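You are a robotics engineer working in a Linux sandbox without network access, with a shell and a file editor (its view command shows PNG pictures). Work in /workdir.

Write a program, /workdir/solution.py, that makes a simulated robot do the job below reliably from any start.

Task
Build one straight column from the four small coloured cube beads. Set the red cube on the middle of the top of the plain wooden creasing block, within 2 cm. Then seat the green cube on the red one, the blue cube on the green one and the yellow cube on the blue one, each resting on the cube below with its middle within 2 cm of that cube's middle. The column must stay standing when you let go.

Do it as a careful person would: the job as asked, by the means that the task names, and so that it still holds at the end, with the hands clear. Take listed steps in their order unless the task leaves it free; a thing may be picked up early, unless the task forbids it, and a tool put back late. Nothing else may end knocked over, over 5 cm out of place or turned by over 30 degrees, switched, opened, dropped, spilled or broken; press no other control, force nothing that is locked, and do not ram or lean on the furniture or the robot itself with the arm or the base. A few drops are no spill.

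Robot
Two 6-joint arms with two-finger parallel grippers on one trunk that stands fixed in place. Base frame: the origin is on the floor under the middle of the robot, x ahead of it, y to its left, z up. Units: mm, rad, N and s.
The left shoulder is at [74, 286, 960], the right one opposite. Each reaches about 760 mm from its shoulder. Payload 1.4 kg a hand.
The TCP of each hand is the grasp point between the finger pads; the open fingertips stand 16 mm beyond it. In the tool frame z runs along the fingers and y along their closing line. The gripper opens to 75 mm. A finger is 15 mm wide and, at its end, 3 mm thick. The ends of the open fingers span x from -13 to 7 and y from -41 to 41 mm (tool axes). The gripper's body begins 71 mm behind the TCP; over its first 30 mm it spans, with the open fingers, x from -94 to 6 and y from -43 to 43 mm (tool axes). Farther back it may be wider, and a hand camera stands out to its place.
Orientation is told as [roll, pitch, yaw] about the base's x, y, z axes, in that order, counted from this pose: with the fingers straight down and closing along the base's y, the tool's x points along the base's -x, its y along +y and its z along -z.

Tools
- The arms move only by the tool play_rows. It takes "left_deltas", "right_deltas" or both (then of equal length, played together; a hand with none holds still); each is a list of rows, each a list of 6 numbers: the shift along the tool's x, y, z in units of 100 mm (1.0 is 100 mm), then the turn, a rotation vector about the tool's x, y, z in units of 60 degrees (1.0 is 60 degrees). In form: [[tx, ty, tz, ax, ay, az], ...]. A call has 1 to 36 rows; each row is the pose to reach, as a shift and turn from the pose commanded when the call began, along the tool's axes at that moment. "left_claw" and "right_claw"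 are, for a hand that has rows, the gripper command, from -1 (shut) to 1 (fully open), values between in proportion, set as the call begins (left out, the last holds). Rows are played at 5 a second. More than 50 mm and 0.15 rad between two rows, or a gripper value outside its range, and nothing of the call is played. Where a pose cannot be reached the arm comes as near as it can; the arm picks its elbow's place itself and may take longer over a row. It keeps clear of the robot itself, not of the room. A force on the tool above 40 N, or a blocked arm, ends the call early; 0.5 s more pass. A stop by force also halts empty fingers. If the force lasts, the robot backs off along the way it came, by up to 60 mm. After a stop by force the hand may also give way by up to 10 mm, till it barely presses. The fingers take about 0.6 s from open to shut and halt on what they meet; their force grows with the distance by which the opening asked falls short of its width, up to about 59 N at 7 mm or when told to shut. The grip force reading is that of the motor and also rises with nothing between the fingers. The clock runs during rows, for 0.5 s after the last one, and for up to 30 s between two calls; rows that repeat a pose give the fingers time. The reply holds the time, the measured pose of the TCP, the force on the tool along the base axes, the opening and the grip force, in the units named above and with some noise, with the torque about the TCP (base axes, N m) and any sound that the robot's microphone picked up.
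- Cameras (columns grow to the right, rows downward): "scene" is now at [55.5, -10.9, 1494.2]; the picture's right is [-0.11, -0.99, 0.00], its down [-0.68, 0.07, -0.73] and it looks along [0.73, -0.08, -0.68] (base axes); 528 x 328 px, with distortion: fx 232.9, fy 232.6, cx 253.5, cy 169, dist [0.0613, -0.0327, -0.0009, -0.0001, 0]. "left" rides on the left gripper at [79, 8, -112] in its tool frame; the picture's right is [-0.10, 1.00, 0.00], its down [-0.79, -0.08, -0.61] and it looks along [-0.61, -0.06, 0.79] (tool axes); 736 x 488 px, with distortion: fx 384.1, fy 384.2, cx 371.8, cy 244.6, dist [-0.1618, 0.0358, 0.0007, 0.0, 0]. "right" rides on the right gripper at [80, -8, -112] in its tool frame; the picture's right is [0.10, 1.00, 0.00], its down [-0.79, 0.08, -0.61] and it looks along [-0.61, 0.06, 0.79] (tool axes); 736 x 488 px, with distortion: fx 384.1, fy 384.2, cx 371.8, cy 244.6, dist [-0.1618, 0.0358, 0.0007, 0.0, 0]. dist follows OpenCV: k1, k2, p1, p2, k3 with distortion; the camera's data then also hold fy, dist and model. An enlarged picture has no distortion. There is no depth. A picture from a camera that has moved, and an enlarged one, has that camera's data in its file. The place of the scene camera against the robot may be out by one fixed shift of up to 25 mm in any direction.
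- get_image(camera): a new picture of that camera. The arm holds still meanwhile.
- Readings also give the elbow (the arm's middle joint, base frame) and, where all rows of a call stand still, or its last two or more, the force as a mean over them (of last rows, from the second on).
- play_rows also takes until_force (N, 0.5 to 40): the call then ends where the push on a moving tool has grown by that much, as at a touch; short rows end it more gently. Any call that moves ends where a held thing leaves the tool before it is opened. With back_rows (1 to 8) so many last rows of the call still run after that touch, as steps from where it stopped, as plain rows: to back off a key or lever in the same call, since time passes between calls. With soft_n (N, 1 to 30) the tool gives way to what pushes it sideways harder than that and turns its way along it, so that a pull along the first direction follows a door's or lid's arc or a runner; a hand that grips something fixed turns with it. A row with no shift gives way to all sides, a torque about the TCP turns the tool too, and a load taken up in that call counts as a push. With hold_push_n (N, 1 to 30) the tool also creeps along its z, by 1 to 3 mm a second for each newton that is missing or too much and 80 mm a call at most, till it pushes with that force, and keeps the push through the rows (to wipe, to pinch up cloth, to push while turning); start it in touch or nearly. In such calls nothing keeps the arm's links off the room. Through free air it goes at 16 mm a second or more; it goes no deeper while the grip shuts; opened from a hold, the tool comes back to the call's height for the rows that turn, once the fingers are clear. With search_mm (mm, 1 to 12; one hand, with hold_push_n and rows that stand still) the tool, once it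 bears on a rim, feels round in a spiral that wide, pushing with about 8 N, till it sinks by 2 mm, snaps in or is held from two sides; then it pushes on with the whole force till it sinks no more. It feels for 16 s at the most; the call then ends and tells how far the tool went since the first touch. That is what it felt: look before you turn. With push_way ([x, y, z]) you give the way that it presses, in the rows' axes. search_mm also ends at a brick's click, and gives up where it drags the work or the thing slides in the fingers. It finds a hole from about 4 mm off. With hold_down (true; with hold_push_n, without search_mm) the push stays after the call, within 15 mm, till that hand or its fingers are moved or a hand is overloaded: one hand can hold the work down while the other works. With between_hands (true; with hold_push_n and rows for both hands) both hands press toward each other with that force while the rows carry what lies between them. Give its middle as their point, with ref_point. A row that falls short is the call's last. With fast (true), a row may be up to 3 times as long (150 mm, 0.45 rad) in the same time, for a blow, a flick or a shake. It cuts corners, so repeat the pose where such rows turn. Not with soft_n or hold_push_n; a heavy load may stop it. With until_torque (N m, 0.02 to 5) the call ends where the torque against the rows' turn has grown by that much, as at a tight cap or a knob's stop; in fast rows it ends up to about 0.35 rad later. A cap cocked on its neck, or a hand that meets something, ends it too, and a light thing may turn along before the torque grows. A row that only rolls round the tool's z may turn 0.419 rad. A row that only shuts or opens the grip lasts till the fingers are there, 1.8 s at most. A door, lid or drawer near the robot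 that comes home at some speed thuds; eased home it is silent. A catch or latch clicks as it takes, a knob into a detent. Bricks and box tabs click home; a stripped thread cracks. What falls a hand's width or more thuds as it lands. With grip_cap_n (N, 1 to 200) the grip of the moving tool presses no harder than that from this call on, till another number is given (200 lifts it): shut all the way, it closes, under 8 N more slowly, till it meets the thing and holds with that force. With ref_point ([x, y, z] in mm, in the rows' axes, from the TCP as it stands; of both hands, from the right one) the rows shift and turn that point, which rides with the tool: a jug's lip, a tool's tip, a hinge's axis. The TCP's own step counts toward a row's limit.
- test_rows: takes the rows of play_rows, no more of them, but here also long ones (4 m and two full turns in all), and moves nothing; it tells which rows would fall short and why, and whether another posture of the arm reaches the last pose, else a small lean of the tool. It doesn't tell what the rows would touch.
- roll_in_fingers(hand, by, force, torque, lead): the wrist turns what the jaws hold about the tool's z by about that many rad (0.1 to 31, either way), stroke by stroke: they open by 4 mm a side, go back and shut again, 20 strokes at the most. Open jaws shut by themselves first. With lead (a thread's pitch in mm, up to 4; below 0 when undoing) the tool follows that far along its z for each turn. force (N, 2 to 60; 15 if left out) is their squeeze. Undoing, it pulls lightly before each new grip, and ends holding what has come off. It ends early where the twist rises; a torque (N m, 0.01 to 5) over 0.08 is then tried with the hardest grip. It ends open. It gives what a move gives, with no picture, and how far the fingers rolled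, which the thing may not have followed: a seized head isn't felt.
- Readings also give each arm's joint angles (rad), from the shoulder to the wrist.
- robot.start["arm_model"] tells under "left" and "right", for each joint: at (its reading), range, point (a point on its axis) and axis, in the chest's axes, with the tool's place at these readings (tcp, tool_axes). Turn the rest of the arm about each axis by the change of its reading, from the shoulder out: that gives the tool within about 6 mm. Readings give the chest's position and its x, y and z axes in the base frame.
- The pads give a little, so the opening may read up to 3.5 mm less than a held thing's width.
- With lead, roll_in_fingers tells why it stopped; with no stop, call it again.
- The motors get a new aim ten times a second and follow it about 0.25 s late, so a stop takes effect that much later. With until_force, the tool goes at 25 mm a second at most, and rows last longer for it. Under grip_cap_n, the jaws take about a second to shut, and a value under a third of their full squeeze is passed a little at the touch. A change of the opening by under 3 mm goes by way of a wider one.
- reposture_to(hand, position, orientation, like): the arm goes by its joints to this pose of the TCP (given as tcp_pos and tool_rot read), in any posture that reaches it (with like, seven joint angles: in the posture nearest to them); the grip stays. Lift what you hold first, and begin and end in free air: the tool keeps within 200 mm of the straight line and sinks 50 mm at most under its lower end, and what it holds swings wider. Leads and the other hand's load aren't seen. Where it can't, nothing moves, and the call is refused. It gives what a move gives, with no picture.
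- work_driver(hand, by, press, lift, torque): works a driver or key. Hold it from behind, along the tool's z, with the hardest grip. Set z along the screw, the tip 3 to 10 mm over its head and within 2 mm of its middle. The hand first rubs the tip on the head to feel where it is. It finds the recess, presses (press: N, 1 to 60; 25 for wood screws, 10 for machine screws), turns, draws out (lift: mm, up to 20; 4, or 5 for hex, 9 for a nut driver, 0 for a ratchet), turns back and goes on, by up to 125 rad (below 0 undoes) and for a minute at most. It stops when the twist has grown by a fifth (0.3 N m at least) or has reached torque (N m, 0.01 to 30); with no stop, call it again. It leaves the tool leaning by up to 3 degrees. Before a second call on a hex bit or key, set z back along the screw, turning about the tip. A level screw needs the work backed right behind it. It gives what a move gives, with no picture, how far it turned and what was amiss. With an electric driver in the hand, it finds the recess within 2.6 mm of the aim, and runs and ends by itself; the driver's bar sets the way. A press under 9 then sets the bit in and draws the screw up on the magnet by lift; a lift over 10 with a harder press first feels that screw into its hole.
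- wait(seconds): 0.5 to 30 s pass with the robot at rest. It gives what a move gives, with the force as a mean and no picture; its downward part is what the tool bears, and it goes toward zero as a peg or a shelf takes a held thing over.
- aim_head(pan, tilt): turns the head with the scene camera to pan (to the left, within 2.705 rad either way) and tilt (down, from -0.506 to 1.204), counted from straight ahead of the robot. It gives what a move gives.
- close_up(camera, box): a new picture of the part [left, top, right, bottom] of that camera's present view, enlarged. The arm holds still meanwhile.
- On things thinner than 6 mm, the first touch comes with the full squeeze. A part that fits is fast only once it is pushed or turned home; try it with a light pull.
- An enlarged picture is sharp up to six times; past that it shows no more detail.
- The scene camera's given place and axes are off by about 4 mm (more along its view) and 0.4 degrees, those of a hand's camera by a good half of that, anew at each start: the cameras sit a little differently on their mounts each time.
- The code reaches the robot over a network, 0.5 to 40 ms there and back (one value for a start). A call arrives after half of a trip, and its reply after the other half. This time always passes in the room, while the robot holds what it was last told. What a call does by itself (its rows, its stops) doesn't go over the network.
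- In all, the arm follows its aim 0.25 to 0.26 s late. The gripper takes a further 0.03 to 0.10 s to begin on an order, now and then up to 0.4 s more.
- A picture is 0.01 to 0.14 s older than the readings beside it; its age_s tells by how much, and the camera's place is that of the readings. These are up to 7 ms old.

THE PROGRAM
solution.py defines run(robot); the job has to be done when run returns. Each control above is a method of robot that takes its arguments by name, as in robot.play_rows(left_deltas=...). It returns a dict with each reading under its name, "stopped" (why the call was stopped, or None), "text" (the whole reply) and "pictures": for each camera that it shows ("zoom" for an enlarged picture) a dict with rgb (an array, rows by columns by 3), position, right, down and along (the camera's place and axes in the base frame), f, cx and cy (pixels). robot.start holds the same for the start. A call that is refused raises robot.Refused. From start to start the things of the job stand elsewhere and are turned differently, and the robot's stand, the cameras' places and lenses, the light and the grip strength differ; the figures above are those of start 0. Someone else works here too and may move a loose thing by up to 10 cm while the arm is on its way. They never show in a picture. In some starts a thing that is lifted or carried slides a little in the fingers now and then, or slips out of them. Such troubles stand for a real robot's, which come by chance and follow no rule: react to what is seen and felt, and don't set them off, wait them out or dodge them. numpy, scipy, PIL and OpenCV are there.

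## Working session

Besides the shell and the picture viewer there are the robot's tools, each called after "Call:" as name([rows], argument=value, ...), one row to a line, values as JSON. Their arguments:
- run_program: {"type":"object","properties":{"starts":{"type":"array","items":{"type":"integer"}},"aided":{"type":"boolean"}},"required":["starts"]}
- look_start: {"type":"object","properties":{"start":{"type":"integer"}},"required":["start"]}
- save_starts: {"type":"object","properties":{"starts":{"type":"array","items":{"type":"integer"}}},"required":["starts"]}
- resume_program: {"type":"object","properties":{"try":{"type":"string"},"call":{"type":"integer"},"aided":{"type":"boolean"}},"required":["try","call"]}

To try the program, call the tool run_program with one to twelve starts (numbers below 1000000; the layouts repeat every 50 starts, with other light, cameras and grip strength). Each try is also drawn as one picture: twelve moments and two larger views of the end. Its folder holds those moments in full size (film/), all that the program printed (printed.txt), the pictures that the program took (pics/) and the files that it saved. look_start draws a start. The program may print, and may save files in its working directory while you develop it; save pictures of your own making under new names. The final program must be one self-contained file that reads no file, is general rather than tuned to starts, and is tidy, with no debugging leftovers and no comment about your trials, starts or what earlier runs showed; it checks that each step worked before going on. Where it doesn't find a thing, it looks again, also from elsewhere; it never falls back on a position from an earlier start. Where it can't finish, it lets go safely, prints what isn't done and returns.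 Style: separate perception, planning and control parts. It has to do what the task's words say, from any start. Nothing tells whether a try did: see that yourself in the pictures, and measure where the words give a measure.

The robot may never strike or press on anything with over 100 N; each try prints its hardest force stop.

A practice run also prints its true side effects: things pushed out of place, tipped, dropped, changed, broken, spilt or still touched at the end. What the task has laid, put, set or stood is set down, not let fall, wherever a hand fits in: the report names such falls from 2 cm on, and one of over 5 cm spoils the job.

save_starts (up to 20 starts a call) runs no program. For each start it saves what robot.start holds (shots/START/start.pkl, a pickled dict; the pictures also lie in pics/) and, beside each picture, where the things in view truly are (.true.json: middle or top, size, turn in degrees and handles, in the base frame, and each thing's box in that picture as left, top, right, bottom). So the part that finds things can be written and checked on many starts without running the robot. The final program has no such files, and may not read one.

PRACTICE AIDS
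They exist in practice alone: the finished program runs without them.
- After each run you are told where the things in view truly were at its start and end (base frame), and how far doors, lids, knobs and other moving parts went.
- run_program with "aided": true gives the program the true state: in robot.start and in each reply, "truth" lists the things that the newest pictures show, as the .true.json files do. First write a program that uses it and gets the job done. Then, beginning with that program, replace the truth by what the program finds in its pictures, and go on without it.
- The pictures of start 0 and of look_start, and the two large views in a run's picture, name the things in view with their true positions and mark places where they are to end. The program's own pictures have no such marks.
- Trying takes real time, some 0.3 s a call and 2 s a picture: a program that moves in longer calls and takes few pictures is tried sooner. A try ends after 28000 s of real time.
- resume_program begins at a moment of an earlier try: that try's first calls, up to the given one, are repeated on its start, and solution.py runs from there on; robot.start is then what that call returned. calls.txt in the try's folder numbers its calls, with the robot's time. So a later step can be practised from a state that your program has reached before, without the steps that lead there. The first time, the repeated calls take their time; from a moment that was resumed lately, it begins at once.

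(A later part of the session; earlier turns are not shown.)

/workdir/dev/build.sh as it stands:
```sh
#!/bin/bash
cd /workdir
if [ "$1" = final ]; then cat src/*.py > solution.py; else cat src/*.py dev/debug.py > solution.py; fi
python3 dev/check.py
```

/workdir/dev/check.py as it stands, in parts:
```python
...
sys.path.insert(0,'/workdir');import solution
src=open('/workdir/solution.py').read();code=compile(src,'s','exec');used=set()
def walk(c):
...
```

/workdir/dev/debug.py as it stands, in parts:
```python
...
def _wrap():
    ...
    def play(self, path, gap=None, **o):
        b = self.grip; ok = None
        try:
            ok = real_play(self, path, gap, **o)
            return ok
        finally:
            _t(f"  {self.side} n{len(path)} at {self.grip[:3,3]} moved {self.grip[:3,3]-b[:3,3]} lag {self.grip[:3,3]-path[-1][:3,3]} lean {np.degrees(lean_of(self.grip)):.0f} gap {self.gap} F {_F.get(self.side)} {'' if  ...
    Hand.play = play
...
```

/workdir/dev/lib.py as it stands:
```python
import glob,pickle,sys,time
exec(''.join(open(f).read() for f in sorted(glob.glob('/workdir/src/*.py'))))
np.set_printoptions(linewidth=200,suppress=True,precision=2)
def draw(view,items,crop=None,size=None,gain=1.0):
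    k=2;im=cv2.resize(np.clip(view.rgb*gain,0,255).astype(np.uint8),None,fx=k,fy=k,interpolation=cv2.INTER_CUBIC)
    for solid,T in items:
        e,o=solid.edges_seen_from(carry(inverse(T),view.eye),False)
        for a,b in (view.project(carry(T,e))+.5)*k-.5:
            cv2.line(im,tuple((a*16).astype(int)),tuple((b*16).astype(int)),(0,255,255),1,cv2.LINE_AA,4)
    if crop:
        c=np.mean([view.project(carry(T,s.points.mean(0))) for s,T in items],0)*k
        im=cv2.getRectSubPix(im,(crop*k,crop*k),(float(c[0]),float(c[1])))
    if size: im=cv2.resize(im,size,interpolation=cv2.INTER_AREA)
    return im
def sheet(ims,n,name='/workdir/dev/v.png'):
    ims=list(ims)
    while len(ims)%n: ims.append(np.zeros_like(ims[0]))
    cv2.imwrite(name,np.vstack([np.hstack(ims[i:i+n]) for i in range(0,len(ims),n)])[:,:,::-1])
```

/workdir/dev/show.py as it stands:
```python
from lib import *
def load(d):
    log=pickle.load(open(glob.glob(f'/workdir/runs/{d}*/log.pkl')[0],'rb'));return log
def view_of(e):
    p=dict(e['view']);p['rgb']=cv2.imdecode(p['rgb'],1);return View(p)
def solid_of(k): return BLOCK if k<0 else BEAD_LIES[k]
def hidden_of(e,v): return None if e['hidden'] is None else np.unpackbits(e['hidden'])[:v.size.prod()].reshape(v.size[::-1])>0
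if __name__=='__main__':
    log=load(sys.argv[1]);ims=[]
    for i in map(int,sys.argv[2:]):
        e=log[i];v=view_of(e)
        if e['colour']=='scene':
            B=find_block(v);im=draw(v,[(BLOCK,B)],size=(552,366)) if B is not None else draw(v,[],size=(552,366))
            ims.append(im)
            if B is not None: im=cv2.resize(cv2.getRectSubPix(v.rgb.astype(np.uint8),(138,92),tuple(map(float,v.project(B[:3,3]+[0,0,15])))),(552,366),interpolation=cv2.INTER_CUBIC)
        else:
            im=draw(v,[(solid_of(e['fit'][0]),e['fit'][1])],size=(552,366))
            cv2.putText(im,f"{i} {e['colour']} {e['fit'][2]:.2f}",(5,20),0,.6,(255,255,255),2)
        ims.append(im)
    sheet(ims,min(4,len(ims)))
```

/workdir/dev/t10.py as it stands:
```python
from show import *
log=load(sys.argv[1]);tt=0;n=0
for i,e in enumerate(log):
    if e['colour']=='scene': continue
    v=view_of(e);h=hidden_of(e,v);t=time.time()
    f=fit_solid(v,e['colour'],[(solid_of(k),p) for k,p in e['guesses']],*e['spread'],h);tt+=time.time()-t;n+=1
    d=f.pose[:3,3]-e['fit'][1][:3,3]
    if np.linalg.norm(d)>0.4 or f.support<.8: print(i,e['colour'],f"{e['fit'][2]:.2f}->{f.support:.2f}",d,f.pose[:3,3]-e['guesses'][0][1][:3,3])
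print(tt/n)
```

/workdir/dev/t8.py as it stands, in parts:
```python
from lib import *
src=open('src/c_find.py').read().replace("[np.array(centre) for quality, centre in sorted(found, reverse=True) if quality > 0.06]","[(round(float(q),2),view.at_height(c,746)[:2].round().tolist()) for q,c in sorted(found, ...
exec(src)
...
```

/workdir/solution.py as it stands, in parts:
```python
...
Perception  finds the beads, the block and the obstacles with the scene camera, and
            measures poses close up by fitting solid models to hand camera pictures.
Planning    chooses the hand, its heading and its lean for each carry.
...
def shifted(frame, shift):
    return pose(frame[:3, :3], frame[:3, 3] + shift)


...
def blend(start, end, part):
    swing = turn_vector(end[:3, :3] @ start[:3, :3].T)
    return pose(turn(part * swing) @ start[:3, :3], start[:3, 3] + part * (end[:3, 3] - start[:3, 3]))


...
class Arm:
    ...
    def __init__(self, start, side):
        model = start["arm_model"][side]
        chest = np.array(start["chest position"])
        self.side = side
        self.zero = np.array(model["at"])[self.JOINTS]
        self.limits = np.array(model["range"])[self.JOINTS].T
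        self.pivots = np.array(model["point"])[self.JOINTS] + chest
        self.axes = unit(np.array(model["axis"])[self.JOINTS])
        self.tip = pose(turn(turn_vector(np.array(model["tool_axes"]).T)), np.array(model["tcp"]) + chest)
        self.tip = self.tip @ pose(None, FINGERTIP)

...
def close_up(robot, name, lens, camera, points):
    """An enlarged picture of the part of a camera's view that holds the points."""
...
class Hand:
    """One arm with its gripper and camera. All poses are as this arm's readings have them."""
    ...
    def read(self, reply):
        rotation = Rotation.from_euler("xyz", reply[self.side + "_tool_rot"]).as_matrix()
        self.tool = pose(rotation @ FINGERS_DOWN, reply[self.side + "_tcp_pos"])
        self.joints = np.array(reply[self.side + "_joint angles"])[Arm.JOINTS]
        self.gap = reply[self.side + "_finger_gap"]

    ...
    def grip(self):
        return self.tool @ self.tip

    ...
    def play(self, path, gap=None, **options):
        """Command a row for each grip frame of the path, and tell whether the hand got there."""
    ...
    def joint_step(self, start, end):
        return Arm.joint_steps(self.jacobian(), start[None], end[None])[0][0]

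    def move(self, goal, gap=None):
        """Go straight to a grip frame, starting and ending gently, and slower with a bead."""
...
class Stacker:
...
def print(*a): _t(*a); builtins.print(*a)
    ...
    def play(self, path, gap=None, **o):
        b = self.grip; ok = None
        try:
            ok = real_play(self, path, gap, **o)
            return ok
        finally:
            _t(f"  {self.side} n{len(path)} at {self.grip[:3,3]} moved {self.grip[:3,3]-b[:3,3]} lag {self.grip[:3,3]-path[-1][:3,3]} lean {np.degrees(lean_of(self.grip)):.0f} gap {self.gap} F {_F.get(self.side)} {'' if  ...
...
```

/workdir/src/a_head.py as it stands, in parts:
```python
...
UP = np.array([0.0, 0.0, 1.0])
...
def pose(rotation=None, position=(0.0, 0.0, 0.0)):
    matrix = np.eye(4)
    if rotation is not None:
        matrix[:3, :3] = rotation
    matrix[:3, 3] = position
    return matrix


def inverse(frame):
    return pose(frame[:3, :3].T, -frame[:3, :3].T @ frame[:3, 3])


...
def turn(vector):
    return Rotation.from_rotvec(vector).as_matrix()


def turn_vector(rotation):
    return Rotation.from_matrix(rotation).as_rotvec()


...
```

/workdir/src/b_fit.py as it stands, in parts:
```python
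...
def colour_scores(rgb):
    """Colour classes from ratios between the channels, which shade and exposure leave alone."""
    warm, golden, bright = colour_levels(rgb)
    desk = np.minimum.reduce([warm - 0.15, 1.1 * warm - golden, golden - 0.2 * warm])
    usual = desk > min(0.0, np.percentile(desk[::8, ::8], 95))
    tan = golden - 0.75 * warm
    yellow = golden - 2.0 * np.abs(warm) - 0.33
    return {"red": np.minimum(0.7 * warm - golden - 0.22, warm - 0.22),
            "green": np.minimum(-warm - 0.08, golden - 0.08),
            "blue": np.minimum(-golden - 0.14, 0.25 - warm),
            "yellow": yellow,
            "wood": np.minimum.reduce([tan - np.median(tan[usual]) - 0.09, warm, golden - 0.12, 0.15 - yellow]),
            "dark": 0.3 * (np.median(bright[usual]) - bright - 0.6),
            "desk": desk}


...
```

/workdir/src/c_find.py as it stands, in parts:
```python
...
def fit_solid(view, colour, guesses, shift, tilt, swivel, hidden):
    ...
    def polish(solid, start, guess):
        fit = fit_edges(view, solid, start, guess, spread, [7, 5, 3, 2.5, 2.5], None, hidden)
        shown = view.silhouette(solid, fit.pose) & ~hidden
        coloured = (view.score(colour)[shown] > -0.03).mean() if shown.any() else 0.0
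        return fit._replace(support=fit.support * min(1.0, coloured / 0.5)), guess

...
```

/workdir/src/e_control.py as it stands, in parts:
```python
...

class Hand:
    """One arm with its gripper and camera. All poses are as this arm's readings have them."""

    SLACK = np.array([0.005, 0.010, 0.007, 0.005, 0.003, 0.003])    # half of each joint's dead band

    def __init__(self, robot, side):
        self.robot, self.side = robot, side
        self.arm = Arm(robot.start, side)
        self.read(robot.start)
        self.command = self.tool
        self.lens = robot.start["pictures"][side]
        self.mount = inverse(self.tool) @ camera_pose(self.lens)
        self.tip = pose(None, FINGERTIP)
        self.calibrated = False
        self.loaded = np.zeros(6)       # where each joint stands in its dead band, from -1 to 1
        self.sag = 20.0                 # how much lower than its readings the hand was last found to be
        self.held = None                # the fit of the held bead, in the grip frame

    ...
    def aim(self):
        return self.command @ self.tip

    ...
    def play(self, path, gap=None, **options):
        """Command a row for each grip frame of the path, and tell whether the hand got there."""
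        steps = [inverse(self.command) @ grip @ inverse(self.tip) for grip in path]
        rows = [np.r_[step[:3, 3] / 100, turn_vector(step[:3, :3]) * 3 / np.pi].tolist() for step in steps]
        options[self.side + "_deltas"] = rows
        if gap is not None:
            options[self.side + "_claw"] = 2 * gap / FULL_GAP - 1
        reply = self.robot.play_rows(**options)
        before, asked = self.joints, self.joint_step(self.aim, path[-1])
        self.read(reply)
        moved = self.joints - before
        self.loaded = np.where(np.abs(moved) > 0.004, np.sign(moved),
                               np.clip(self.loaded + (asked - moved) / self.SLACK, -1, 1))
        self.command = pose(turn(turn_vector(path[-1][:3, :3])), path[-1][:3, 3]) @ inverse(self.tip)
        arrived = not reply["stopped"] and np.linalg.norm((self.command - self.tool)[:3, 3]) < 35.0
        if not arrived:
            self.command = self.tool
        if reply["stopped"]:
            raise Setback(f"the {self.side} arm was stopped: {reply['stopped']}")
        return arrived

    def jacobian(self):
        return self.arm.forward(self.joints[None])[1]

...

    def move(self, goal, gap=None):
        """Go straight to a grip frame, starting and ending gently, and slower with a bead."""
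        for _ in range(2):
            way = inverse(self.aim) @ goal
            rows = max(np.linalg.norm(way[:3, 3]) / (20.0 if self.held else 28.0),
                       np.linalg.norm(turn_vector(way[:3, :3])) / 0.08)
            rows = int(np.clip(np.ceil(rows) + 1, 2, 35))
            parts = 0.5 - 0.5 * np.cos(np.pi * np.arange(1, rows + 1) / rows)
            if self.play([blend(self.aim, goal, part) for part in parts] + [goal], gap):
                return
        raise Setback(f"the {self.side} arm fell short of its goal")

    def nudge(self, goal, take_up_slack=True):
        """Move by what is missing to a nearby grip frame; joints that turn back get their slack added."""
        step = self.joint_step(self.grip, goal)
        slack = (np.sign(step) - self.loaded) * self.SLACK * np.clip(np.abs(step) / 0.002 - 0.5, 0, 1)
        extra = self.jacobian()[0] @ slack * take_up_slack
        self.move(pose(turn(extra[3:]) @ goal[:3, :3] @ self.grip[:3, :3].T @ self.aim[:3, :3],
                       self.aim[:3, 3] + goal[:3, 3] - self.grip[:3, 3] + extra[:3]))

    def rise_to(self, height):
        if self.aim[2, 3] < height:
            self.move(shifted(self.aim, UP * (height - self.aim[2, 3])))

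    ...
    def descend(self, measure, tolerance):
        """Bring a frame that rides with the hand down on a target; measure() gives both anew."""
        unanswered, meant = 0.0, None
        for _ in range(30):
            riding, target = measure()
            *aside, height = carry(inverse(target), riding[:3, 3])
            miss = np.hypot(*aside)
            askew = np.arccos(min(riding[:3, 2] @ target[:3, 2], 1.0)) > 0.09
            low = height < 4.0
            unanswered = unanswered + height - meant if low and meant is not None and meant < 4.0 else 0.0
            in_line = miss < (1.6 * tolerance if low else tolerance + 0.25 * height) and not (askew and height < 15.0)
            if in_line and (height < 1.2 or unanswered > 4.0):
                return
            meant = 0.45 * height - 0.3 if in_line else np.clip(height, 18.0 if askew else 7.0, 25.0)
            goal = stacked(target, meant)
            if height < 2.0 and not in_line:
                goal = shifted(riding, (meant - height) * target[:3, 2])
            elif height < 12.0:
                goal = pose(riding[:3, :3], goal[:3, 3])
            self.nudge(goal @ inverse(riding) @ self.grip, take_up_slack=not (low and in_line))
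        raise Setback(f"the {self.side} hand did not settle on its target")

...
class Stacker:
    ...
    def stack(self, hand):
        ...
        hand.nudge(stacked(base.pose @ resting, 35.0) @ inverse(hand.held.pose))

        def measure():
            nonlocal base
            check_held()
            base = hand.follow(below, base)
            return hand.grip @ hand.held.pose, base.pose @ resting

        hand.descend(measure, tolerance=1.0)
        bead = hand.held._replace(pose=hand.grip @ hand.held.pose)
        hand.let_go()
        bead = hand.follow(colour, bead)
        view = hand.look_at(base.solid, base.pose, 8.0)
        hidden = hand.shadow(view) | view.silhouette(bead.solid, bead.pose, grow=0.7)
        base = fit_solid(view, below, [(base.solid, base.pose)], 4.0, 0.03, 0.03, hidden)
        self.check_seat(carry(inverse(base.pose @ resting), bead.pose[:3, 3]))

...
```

View /workdir/runs/012_start4/film.png

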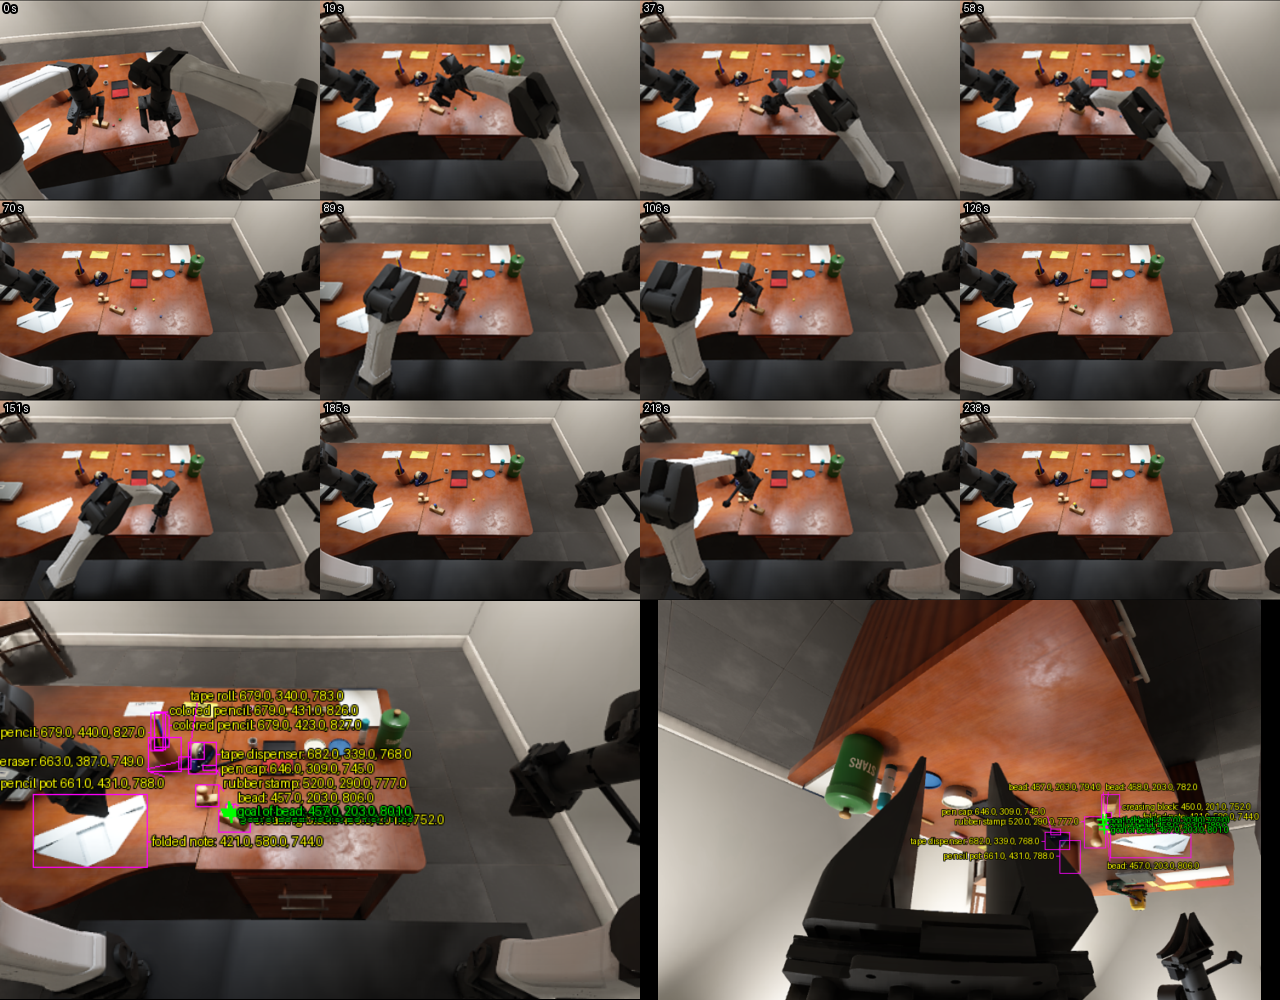

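```bash
cd /workdir && n=$(grep -n "seated red" runs/012_start4/trace.txt | cut -d: -f1); sed -n "$((n-26)),$n p" runs/012_start4/trace.txt | cut -c1-170; grep -A3 -B3 "fit#7[5-8] " runs/012_start4/trace.txt | cut -c1-170; rm -f dev/v.png; python3 dev/show.py 012_start4 25 26 29 30 74 75 76 78
```

```text
    fit#20 wood k-1 sup 0.81 at [461.9 193.8 760.1] d [0.9 0.9 0.5] tilt [2.  0.8] drot [ 0.2 -0.2 -0.1] f969
  > error [-0.9 -2.2  2.2] rot [-0.4  0.1  0.2]
  right n3 at [463.3 195.2 772.5] moved [3.5 4.4 8. ] lag [0.7 1.5 5.9] lean 43 gap 11.3 F [-6. -5.  2.] 
    fit#21 red k0 sup 0.91 at [463.7 195.9 776.5] d [ 0.  0. -0.] tilt [2.1 1.1] drot [-0.1  0.   0.2] f2279
    fit#22 wood k-1 sup 0.73 at [461.5 193.7 759.8] d [-0.4 -0.  -0.4] tilt [2.4 1.2] drot [-0.4  0.4 -0. ] f879
  > error [ 0.6  2.3 10.9] rot [ 0.2 -0.2  0.4]
  right n3 at [461.1 192.8 764.5] moved [-2.  -1.8 -8.2] lag [-1.  -0.4 -4.4] lean 43 gap 11.3 F [ 2.  3. -1.] 
    fit#23 red k0 sup 0.89 at [461.6 193.5 768.7] d [ 0.  0. -0.] tilt [2.3 0.8] drot [ 0.1  0.  -0.2] f2279
    fit#24 wood k-1 sup 0.83 at [461.5 194.  760.6] d [0.1 0.3 0.9] tilt [1.8 0.7] drot [ 0.6 -0.6  0.1] f972
  > error [ 0.  -0.6  2.1] rot [-0.3  0.4  0.2]
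  right n3 at [461.1 193.  764.4] moved [ 0.2  0.9 -0.4] lag [-1.2 -0.8 -3. ] lean 43 gap 11.3 F [ 0.  0. -1.] 
    fit#25 red k0 sup 0.89 at [461.5 193.6 768.6] d [-0. -0.  0.] tilt [2.3 0.8] drot [-0.  -0.  -0.1] f2279
    fit#26 wood k-1 sup 0.83 at [461.4 194.1 760.5] d [-0.1  0.1 -0.1] tilt [1.8 0.7] drot [ 0.  -0.1  0. ] f964
  > error [ 0.1 -0.6  2.1] rot [-0.4  0.4  0.2]
  right n3 at [461.1 193.2 764.4] moved [ 0.2  1.  -0.3] lag [-1.3 -1.2 -1.5] lean 43 gap 11.3 F [-3. -4.  0.] 
    fit#27 red k0 sup 0.88 at [461.7 193.9 768.6] d [ 0.  0. -0.] tilt [2.2 0.8] drot [-0. -0. -0.] f2279
    fit#28 wood k-1 sup 0.83 at [461.4 194.2 760.4] d [-0.   0.1 -0.1] tilt [1.8 0.7] drot [0. 0. 0.] f963
  > error [ 0.2 -0.3  2.3] rot [-0.3  0.3  0.1]
  right n3 at [460.7 194.5 765.5] moved [-0.4  1.9  0.6] lag [-1.5 -0.2  1.1] lean 44 gap 11.3 F [ 4.  3. -0.] 
    fit#29 red k0 sup 0.89 at [461.9 194.9 769.4] d [ 0.   0.1 -0. ] tilt [2.1 0.6] drot [0.1 0.1 0.1] f2279
    fit#30 wood k-1 sup 0.81 at [461.  194.4 760.5] d [-0.4  0.2  0.1] tilt [1.8 0.7] drot [-0.  0.  0.] f949
  > error [0.5 0.5 2.7] rot [-0.1  0.3  0.2]
  right n4 at [461.2 194.2 765.1] moved [ 0.   0.9 -0.2] lag [-1.  -0.5  0.7] lean 44 gap 30.1 F [-4. -4.  1.] 
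  right n4 at [459.7 190.7 785.5] moved [-1.5 -3.5 20.4] lag [ -2.5  -4.  -14.6] lean 42 gap 30.1 F [-1.  0. -2.] 
    fit#31 red k0 sup 0.85 at [463.1 196.4 766.6] d [ 1.2  1.7 -2.6] tilt [2.3 1.2] drot [-0.6  0.1 -0.4] f2225
    fit#32 wood k-1 sup 0.77 at [460.8 193.  760.6] d [-0.2 -1.4  0.1] tilt [2. 1.] drot [-0.3  0.2 -0.1] f836
seated red [0.5 3.9 0.1]
  > error [ 1.   0.9 -0.3] rot [0.1 0.2 0.3]
  left n7 at [403.6 -62.4 750.1] moved [ 0.8 -0.4 -1.8] lag [ 1.5 -1.9  4.8] lean 22 gap 11.4 F [-3.  2.  2.] 
  left n4 at [398.8 -57.7 771.5] moved [-4.8  4.7 21.4] lag [-3.3  2.8 -8.6] lean 21 gap 11.4 F [ 0.  0. -2.] 
    fit#75 blue k0 sup 0.27 at [400.8 -61.1 776.7] d [-0.5 -2.2  1.8] tilt [-0.1  5.3] drot [ 0.  -0.3  0.9] f2271
    fit#76 blue k0 sup 0.61 at [401.5 -57.7 776.5] d [0.2 1.1 1.6] tilt [0.  5.5] drot [ 7.4 27.3 -2.6] f2271
    fit#77 blue k0 sup 0.43 at [401.6 -57.7 776.5] d [ 0. -0. -0.] tilt [-0.   5.5] drot [ 0.1 -0.   0.1] f2254
    fit#78 blue k0 sup 0.43 at [401.6 -57.7 776.5] d [ 0. -0. -0.] tilt [-0.   5.5] drot [ 7.7 27.5 -2.6] f2254
  left n5 at [399.8 -58.5 826.9] moved [ 1.4 -1.1 55.4] lag [-2.3  2.1 -9.5] lean 21 gap 11.4 F [ 1.  0. -2.] 
  left n17 at [458.4 214.  832.5] moved [ 58.6 272.4   5.7] lag [-0.7 -0.5 -3.9] lean 19 gap 11.4 F [ 1. -2. -1.] 
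  left n3 at [458.5 214.  832.5] moved [0.1 0.  0. ] lag [-0.6 -0.5 -3.9] lean 19 gap 11.4 F [ 2. -2. -2.] 
```

View /workdir/dev/v.png

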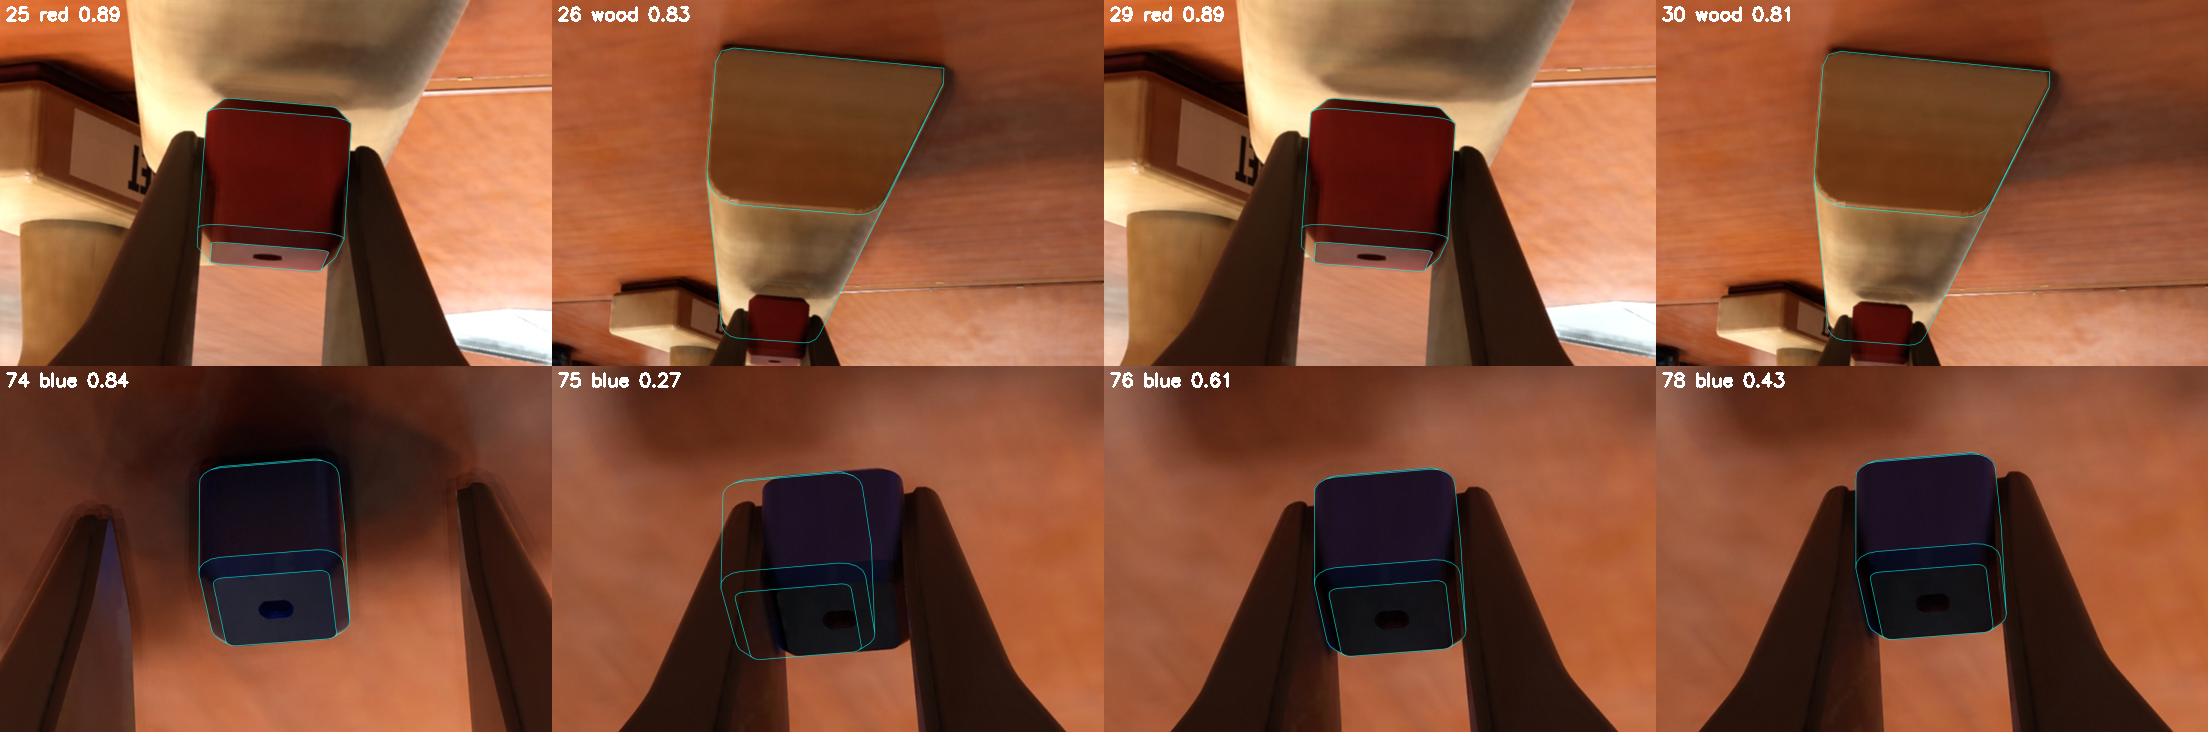

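```bash
cd /workdir && grep -n "" runs/012_start4/calls.txt | sed -n 36,44p; cat > dev/x1.py <<'E'


def run(robot):
    np.set_printoptions(linewidth=200, suppress=True, precision=1)
    st = dict(robot.start)
    import pickle
    s0 = pickle.loads(START)
    st['arm_model'] = s0['arm_model']; st['chest position'] = s0['chest position']; st['pictures'] = s0['pictures']
    class R:
        start = st
        def __getattr__(self, n): return getattr(robot, n)
    h = Hand(R(), 'right')
    h.move(shifted(h.aim, [0, 0, 40]))
    def go(d, rows, hold=1):
        j = h.joints; b = h.grip
        goal = shifted(h.aim, np.array(d, float))
        parts = 0.5 - 0.5 * np.cos(np.pi * np.arange(1, rows + 1) / rows)
        h.play([blend(h.aim, goal, p) for p in parts] + [goal] * hold)
        print(d, rows, hold, 'moved', h.grip[:3, 3] - b[:3, 3], 'dj', 1000 * (h.joints - j)[:4], 'lag', 1000 * h.joint_step(h.grip, h.aim)[:4])
    def watch(n):
        P = []
        for i in range(n):
            P.append(np.array(robot.close_up(camera='right', box=[300, 200, 420, 280])['pictures']['zoom']['position']))
        print('   watch', (np.array(P) - P[-1]).T.round(1).tolist())
    for rows in (2, 8):
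        go([0, 0, -20], rows); watch(6)
        go([0, 0, -3], rows); go([0, 0, -3], rows)
        go([-8, 8, 0], rows); watch(6)
        go([0, 0, -3], rows)
        go([8, -8, 0], rows)
        go([0, 0, -3], rows)
        go([0, 0, 32], rows); watch(6)
        go([0, 0, -15], rows); go([0, 0, -3], rows); go([0, 0, -3], rows);  go([0, 0, 21], rows)
E
python3 - <<'E'
import pickle,glob,numpy as np
s=pickle.load(open('/workdir/shots/4/start.pkl','rb'))
d={'arm_model':s['arm_model'],'chest position':s['chest position'],'pictures':{'right':{k:(v if k!='rgb' else None) for k,v in s['pictures']['right'].items()}}}
src=''.join(open(f).read() for f in sorted(glob.glob('/workdir/src/*.py')))
open('/workdir/solution.py','w').write(src+'\nSTART='+repr(pickle.dumps(d))+open('/workdir/dev/x1.py').read())
E
python3 -c "import solution"
```

```text
36:36 43.3 s close_up
37:37 43.6 s close_up
38:38 44.0 s close_up
39:39 45.8 s play_rows
40:40 45.8 s close_up
41:41 46.1 s close_up
42:42 47.8 s play_rows
43:43 47.8 s close_up
44:44 48.0 s close_up
```

Call:
resume_program(try="runs/012_start4", call=40)

```text
start 4: the program ran to its end; ended at 91 s after 61 calls; force stops 0; side effects: bead red is still touched; picture: runs/013_start4/film.png
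truly, at the start (base frame, mm): bead middle [433.0, 134.0, 746.0], turned 88.0 degrees; creasing block middle [450.0, 201.0, 752.0], turned -114.0 degrees; bead middle [413.0, -47.0, 746.0], turned -106.0 degrees; bead middle [524.0, -6.0, 746.0], turned 114.0 degrees; rubber stamp middle [520.0, 290.0, 777.0], turned -82.0 degrees; pen cap middle [646.0, 309.0, 745.0], turned -158.0 degrees; ink pad middle [654.0, 90.0, 746.0], turned -90.0 degrees; black pen middle [668.0, 254.0, 745.0], turned -158.0 degrees; tape dispenser middle [682.0, 339.0, 768.0], turned -20.0 degrees; eraser middle [663.0, 387.0, 749.0], turned -34.0 degrees; colored pencil middle [679.0, 423.0, 827.0], turned -91.0 degrees; pencil pot middle [661.0, 431.0, 788.0], turned -90.0 degrees; colored pencil middle [679.0, 431.0, 826.0], turned -90.0 degrees; pencil middle [679.0, 440.0, 827.0], turned -89.0 degrees; ink pad lid middle [729.0, 90.0, 743.0], turned to 178.0 degrees (shut 0.0, open 178.0); folded note middle [421.0, 580.0, 744.0]
truly, at the end (base frame, mm): bead middle [449.0, 193.0, 825.0], turned 66.0 degrees; creasing block middle [450.0, 201.0, 752.0], turned -114.0 degrees; bead middle [413.0, -47.0, 746.0], turned -106.0 degrees; rubber stamp middle [520.0, 290.0, 777.0], turned -82.0 degrees; ink pad middle [654.0, 90.0, 746.0], turned -90.0 degrees; black pen middle [668.0, 254.0, 745.0], turned -158.0 degrees; pen cap middle [646.0, 309.0, 745.0], turned -158.0 degrees; tape roll middle [679.0, 340.0, 783.0], turned -20.0 degrees; tape spool middle [683.0, 339.0, 784.0], turned -20.0 degrees; tape dispenser middle [682.0, 339.0, 768.0], turned -20.0 degrees; eraser middle [663.0, 387.0, 749.0], turned -34.0 degrees; ink pad lid middle [729.0, 90.0, 743.0], turned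 to 178.0 degrees (shut 0.0, open 178.0); used-up tape core middle [755.0, 180.0, 749.0], turned -90.0 degrees; folded note middle [421.0, 580.0, 744.0]; pencil pot middle [661.0, 431.0, 788.0], turned -90.0 degrees; colored pencil middle [679.0, 423.0, 827.0], turned -91.0 degrees
truly, parts that move: ink pad lid turns from 0 (shut) to 178 (open) degrees: 178 at the start, 178 to 178 on the way, 178 at the end; top desk pedestal drawer slides from 0 (shut) to 325 (open) mm: 0 at the start, 0 to 0 on the way, 0 at the end
]
[0, 0, -3] 2 1 moved [ 1.2  0.5 -0.2] dj [-1.  0.  2. -6.] lag [-0.1 -0.4 -1.7 -0.5]
[-8, 8, 0] 2 1 moved [-6.9  5.2 -0.5] dj [15. -1.  7. -7.] lag [  5.6   3.7 -10.4   0.5]
   watch [[0.0, 0.0, 0.0, 0.0, 0.0, 0.0], [0.0, 0.0, 0.0, 0.0, 0.0, 0.0], [0.0, 0.0, 0.0, 0.0, 0.0, 0.0]]
[0, 0, -3] 2 1 moved [ 0.   0.3 -1.1] dj [ 0.  3. -2.  0.] lag [ 5.2  4.4 -4.2 -6.4]
[8, -8, 0] 2 1 moved [ 4.8 -3.5 -0.7] dj [-10.   0.   4.  -7.] lag [-5.   1.9 -4.5  2.6]
[0, 0, -3] 2 1 moved [ 0.1  0.  -1. ] dj [ 0. -2.  5. -7.] lag [-5.3  6.7 -7.   2.7]
[0, 0, 32] 2 1 moved [-3.  -5.7  6.3] dj [ -2.   6. -52.  89.] lag [ -2.7 -30.2 -19.6  13.6]
   watch [[0.0, 0.0, 0.0, 0.0, 0.0, 0.0], [0.0, 0.0, 0.0, 0.0, 0.0, 0.0], [0.0, 0.0, 0.0, 0.0, 0.0, 0.0]]
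[0, 0, -15] 2 1 moved [3.7 3.1 1.2] dj [ -2.  -6.  15. -39.] lag [ -1.5 -10.8  -4.    3.5]
[0, 0, -3] 2 1 moved [-0.8 -0.7 -3.4] dj [  0.  -1.  16. -12.] lag [ -2.1  -5.7 -15.3   9. ]
[0, 0, -3] 2 1 moved [ 0.3  0.6 -0.7] dj [ 0.  0.  5. -7.] lag [-1.8 -7.1 -3.6 -0.9]
[0, 0, 21] 2 1 moved [-2.2 -3.8  3.8] dj [  0.   3. -33.  54.] lag [ -0.7 -27.3 -22.   14. ]
[0, 0, -20] 8 1 moved [ 1.9  2.9 -4.3] dj [  0.  -3.  33. -52.] lag [ -1.8  -3.4 -16.5   7.7]
   watch [[0.0, 0.0, 0.0, 0.0, 0.0, 0.0], [0.0, 0.0, 0.0, 0.0, 0.0, 0.0], [0.0, 0.0, 0.0, 0.0, 0.0, 0.0]]
[0, 0, -3] 8 1 moved [0.6 0.5 0.2] dj [ 0.  0.  4. -7.] lag [-1.5 -1.3 -9.2  1.3]
[0, 0, -3] 8 1 moved [ 0.6  0.6 -1.1] dj [  0.   0.   7. -11.] lag [ -1.6   2.8 -12.    5.5]
[-8, 8, 0] 8 1 moved [-6.5  5.7  0.2] dj [14.  0.  0. -1.] lag [  4.6   5.1 -15.2   4. ]
   watch [[0.0, 0.0, 0.0, 0.0, 0.0, 0.0], [0.0, 0.0, 0.0, 0.0, 0.0, 0.0], [0.0, 0.0, 0.0, 0.0, 0.0, 0.0]]
[0, 0, -3] 8 1 moved [0.6 1.1 0.3] dj [ 0.  0.  1. -7.] lag [  4.1   8.2 -10.7   1.6]
[8, -8, 0] 8 1 moved [ 6.  -5.  -1.4] dj [-12.   1.   2.  -4.] lag [-3.6  3.3 -7.   5.4]
[0, 0, -3] 8 1 moved [ 0.  -0.5 -1.2] dj [ 0.  0.  5. -3.] lag [-3.   7.6 -8.2  2.2]
[0, 0, 32] 8 1 moved [-2.6 -4.2  9.4] dj [ -2.   0. -54.  83.] lag [ -1.5 -23.1 -24.2  18.4]
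   watch [[0.0, 0.0, 0.0, 0.0, 0.0, 0.0], [0.0, 0.0, 0.0, 0.0, 0.0, 0.0], [0.0, 0.0, 0.0, 0.0, 0.0, 0.0]]
[0, 0, -15] 8 1 moved [ 1.8  2.2 -1.4] dj [  0.  -3.  19. -31.] lag [-1.8 -7.6 -7.4  1.8]
[0, 0, -3] 8 1 moved [-0.4 -0.3 -2.5] dj [  0.   0.  13. -14.] lag [ -2.   -4.3 -11.9   3. ]
[0, 0, -3] 8 1 moved [ 0.4  0.5 -1. ] dj [  0.  -2.   8. -11.] lag [ -1.8  -1.  -12.2   4. ]
[0, 0, 21] 8 1 moved [-1.2 -1.7  7.3] dj [  0.   2. -41.  56.] lag [ -1.8 -21.4 -19.2  15.2]
```

```bash
cd /workdir && cat > dev/ed.py <<'E'
def sub(path, old, new):
    p='/workdir/src/'+path;s=open(p).read()
    assert s.count(old)==1,(s.count(old),old)
    open(p,'w').write(s.replace(old,new))
def between(path, a, b, new):
    p='/workdir/src/'+path;s=open(p).read()
    assert s.count(a)==1,(s.count(a),a)
    i=s.index(a);j=s.index(b,i) if b else len(s)
    open(p,'w').write(s[:i]+new+s[j:])
E
python3 - <<'E'
import sys;sys.path.insert(0,'/workdir/dev')
from ed import *
C='e_control.py'
sub(C,'''class Hand:
    """One arm with its gripper and camera. All poses are as this arm's readings have them."""

    SLACK = np.array([0.005, 0.010, 0.007, 0.005, 0.003, 0.003])    # half of each joint's dead band
''','''class DeadBands:
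    """Friction holds each joint until its command has run ahead; this tracks by how much it has."""

    USUAL = np.array([0.005, 0.011, 0.006, 0.005, 0.003, 0.003])

    def __init__(self):
        self.half_width = self.USUAL
        self.lead = np.zeros(6)

    def update(self, asked, moved):
        lead = self.lead + asked - moved
        sliding = np.abs(moved) > 0.0035
        way = np.where(sliding, np.sign(moved), np.sign(lead))
        if np.abs(asked).max() > 0.25:
            self.half_width = self.USUAL
        else:
            at_edge = np.where(sliding, way * self.lead < 0, way * lead > self.half_width)
            found = np.where(at_edge, (self.half_width + way * lead) / 2, self.half_width)
            self.half_width = np.clip(found, 0.5 * self.USUAL, 2.0 * self.USUAL)
        self.lead = np.where(sliding, way * self.half_width, np.clip(lead, -self.half_width, self.half_width))

    def slack(self, step):
        """What has to be added to a step of the joints for them to carry it out."""
        return (np.sign(step) * self.half_width - self.lead) * np.clip(np.abs(step) / 0.002 - 0.5, 0, 1)


class Hand:
    """One arm with its gripper and camera. All poses are as this arm's readings have them."""
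''')
sub(C,'''        self.loaded = np.zeros(6)       # where each joint stands in its dead band, from -1 to 1
''','''        self.bands = DeadBands()
''')
sub(C,'''        moved = self.joints - before
        self.loaded = np.where(np.abs(moved) > 0.004, np.sign(moved),
                               np.clip(self.loaded + (asked - moved) / self.SLACK, -1, 1))
''','''        self.bands.update(asked, self.joints - before)
''')
sub(C,'''    def move(self, goal, gap=None):
        """Go straight to a grip frame, starting and ending gently, and slower with a bead."""
        for _ in range(2):
            way = inverse(self.aim) @ goal
            rows = max(np.linalg.norm(way[:3, 3]) / (20.0 if self.held else 28.0),
                       np.linalg.norm(turn_vector(way[:3, :3])) / 0.08)
''','''    def move(self, goal, gap=None, stride=24.0):
        """Go straight to a grip frame at about stride mm a row, starting and ending gently."""
        for _ in range(2):
            way = inverse(self.aim) @ goal
            rows = max(np.linalg.norm(way[:3, 3]) / stride, np.linalg.norm(turn_vector(way[:3, :3])) / 0.08)
''')
between(C,'''        step = self.joint_step(self.grip, goal)
        slack =''','''    def rise_to''','''        extra = self.jacobian()[0] @ self.bands.slack(self.joint_step(self.grip, goal)) * take_up_slack
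        self.move(pose(turn(extra[3:]) @ goal[:3, :3] @ self.grip[:3, :3].T @ self.aim[:3, :3],
                       self.aim[:3, 3] + goal[:3, 3] - self.grip[:3, 3] + extra[:3]), stride=6.0)

''')
sub(C,"if in_line and (height < 1.2 or unanswered > 4.0):","if in_line and (height < 1.2 or unanswered > 2.0 + 2.5 * height):")
sub(C,"meant = 0.45 * height - 0.3 if in_line else","meant = 0.45 * height - 0.3 - 0.3 * unanswered if in_line else")
sub(C,'''        hand.descend(measure, tolerance=1.0)
''','''        hand.descend(measure, tolerance=1.0)
        hand.move(shifted(hand.aim, -1.2 * UP))
''')
sub('b_fit.py','np.minimum(-golden - 0.14, 0.25 - warm)','np.minimum(-golden - 0.14, 0.1 - 1.2 * golden - warm)')
sub('c_find.py','fit.support * min(1.0, coloured / 0.5)','fit.support * min(1.0, 0.25 + 2.0 * coloured)')
E
sed -i "s/F {_F.get(self.side)} /F {_F.get(self.side)} hw {(1000*self.bands.half_width[:4]).round().astype(int)} ld {(1000*self.bands.lead[:4]).round().astype(int)} /" dev/debug.py
dev/build.sh; python3 dev/t10.py 012_start4
```

```text
unused: ['time']
5 red 0.77->0.77 [-0.    0.08 -0.02] [-0.38  1.26  0.33]
7 red 0.79->0.79 [-0.    0.05 -0.01] [-0.35  0.49  0.16]
8 red 0.79->0.78 [ 0.    0.07 -0.02] [-0.02  0.25 -0.37]
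9 red 0.77->0.77 [ 0.    0.06 -0.01] [0.3  0.34 0.15]
15 red 0.90->0.90 [ 0.19  0.38 -0.21] [ 0.17  0.33 -0.19]
16 wood 0.82->0.83 [ 0.29  0.74 -0.1 ] [ 2.99 -0.25 -0.91]
22 wood 0.73->0.73 [ 0.03  0.   -0.07] [-0.39 -0.03 -0.44]
32 wood 0.77->0.77 [ 0.02  0.04 -0.07] [-0.15 -1.31  0.06]
53 red 0.79->0.88 [-0.45  0.44  0.49] [-0.14  0.09 -0.09]
75 blue 0.27->0.87 [ 0.72  3.34 -0.19] [0.19 1.11 1.61]
0.22027291321172948
```

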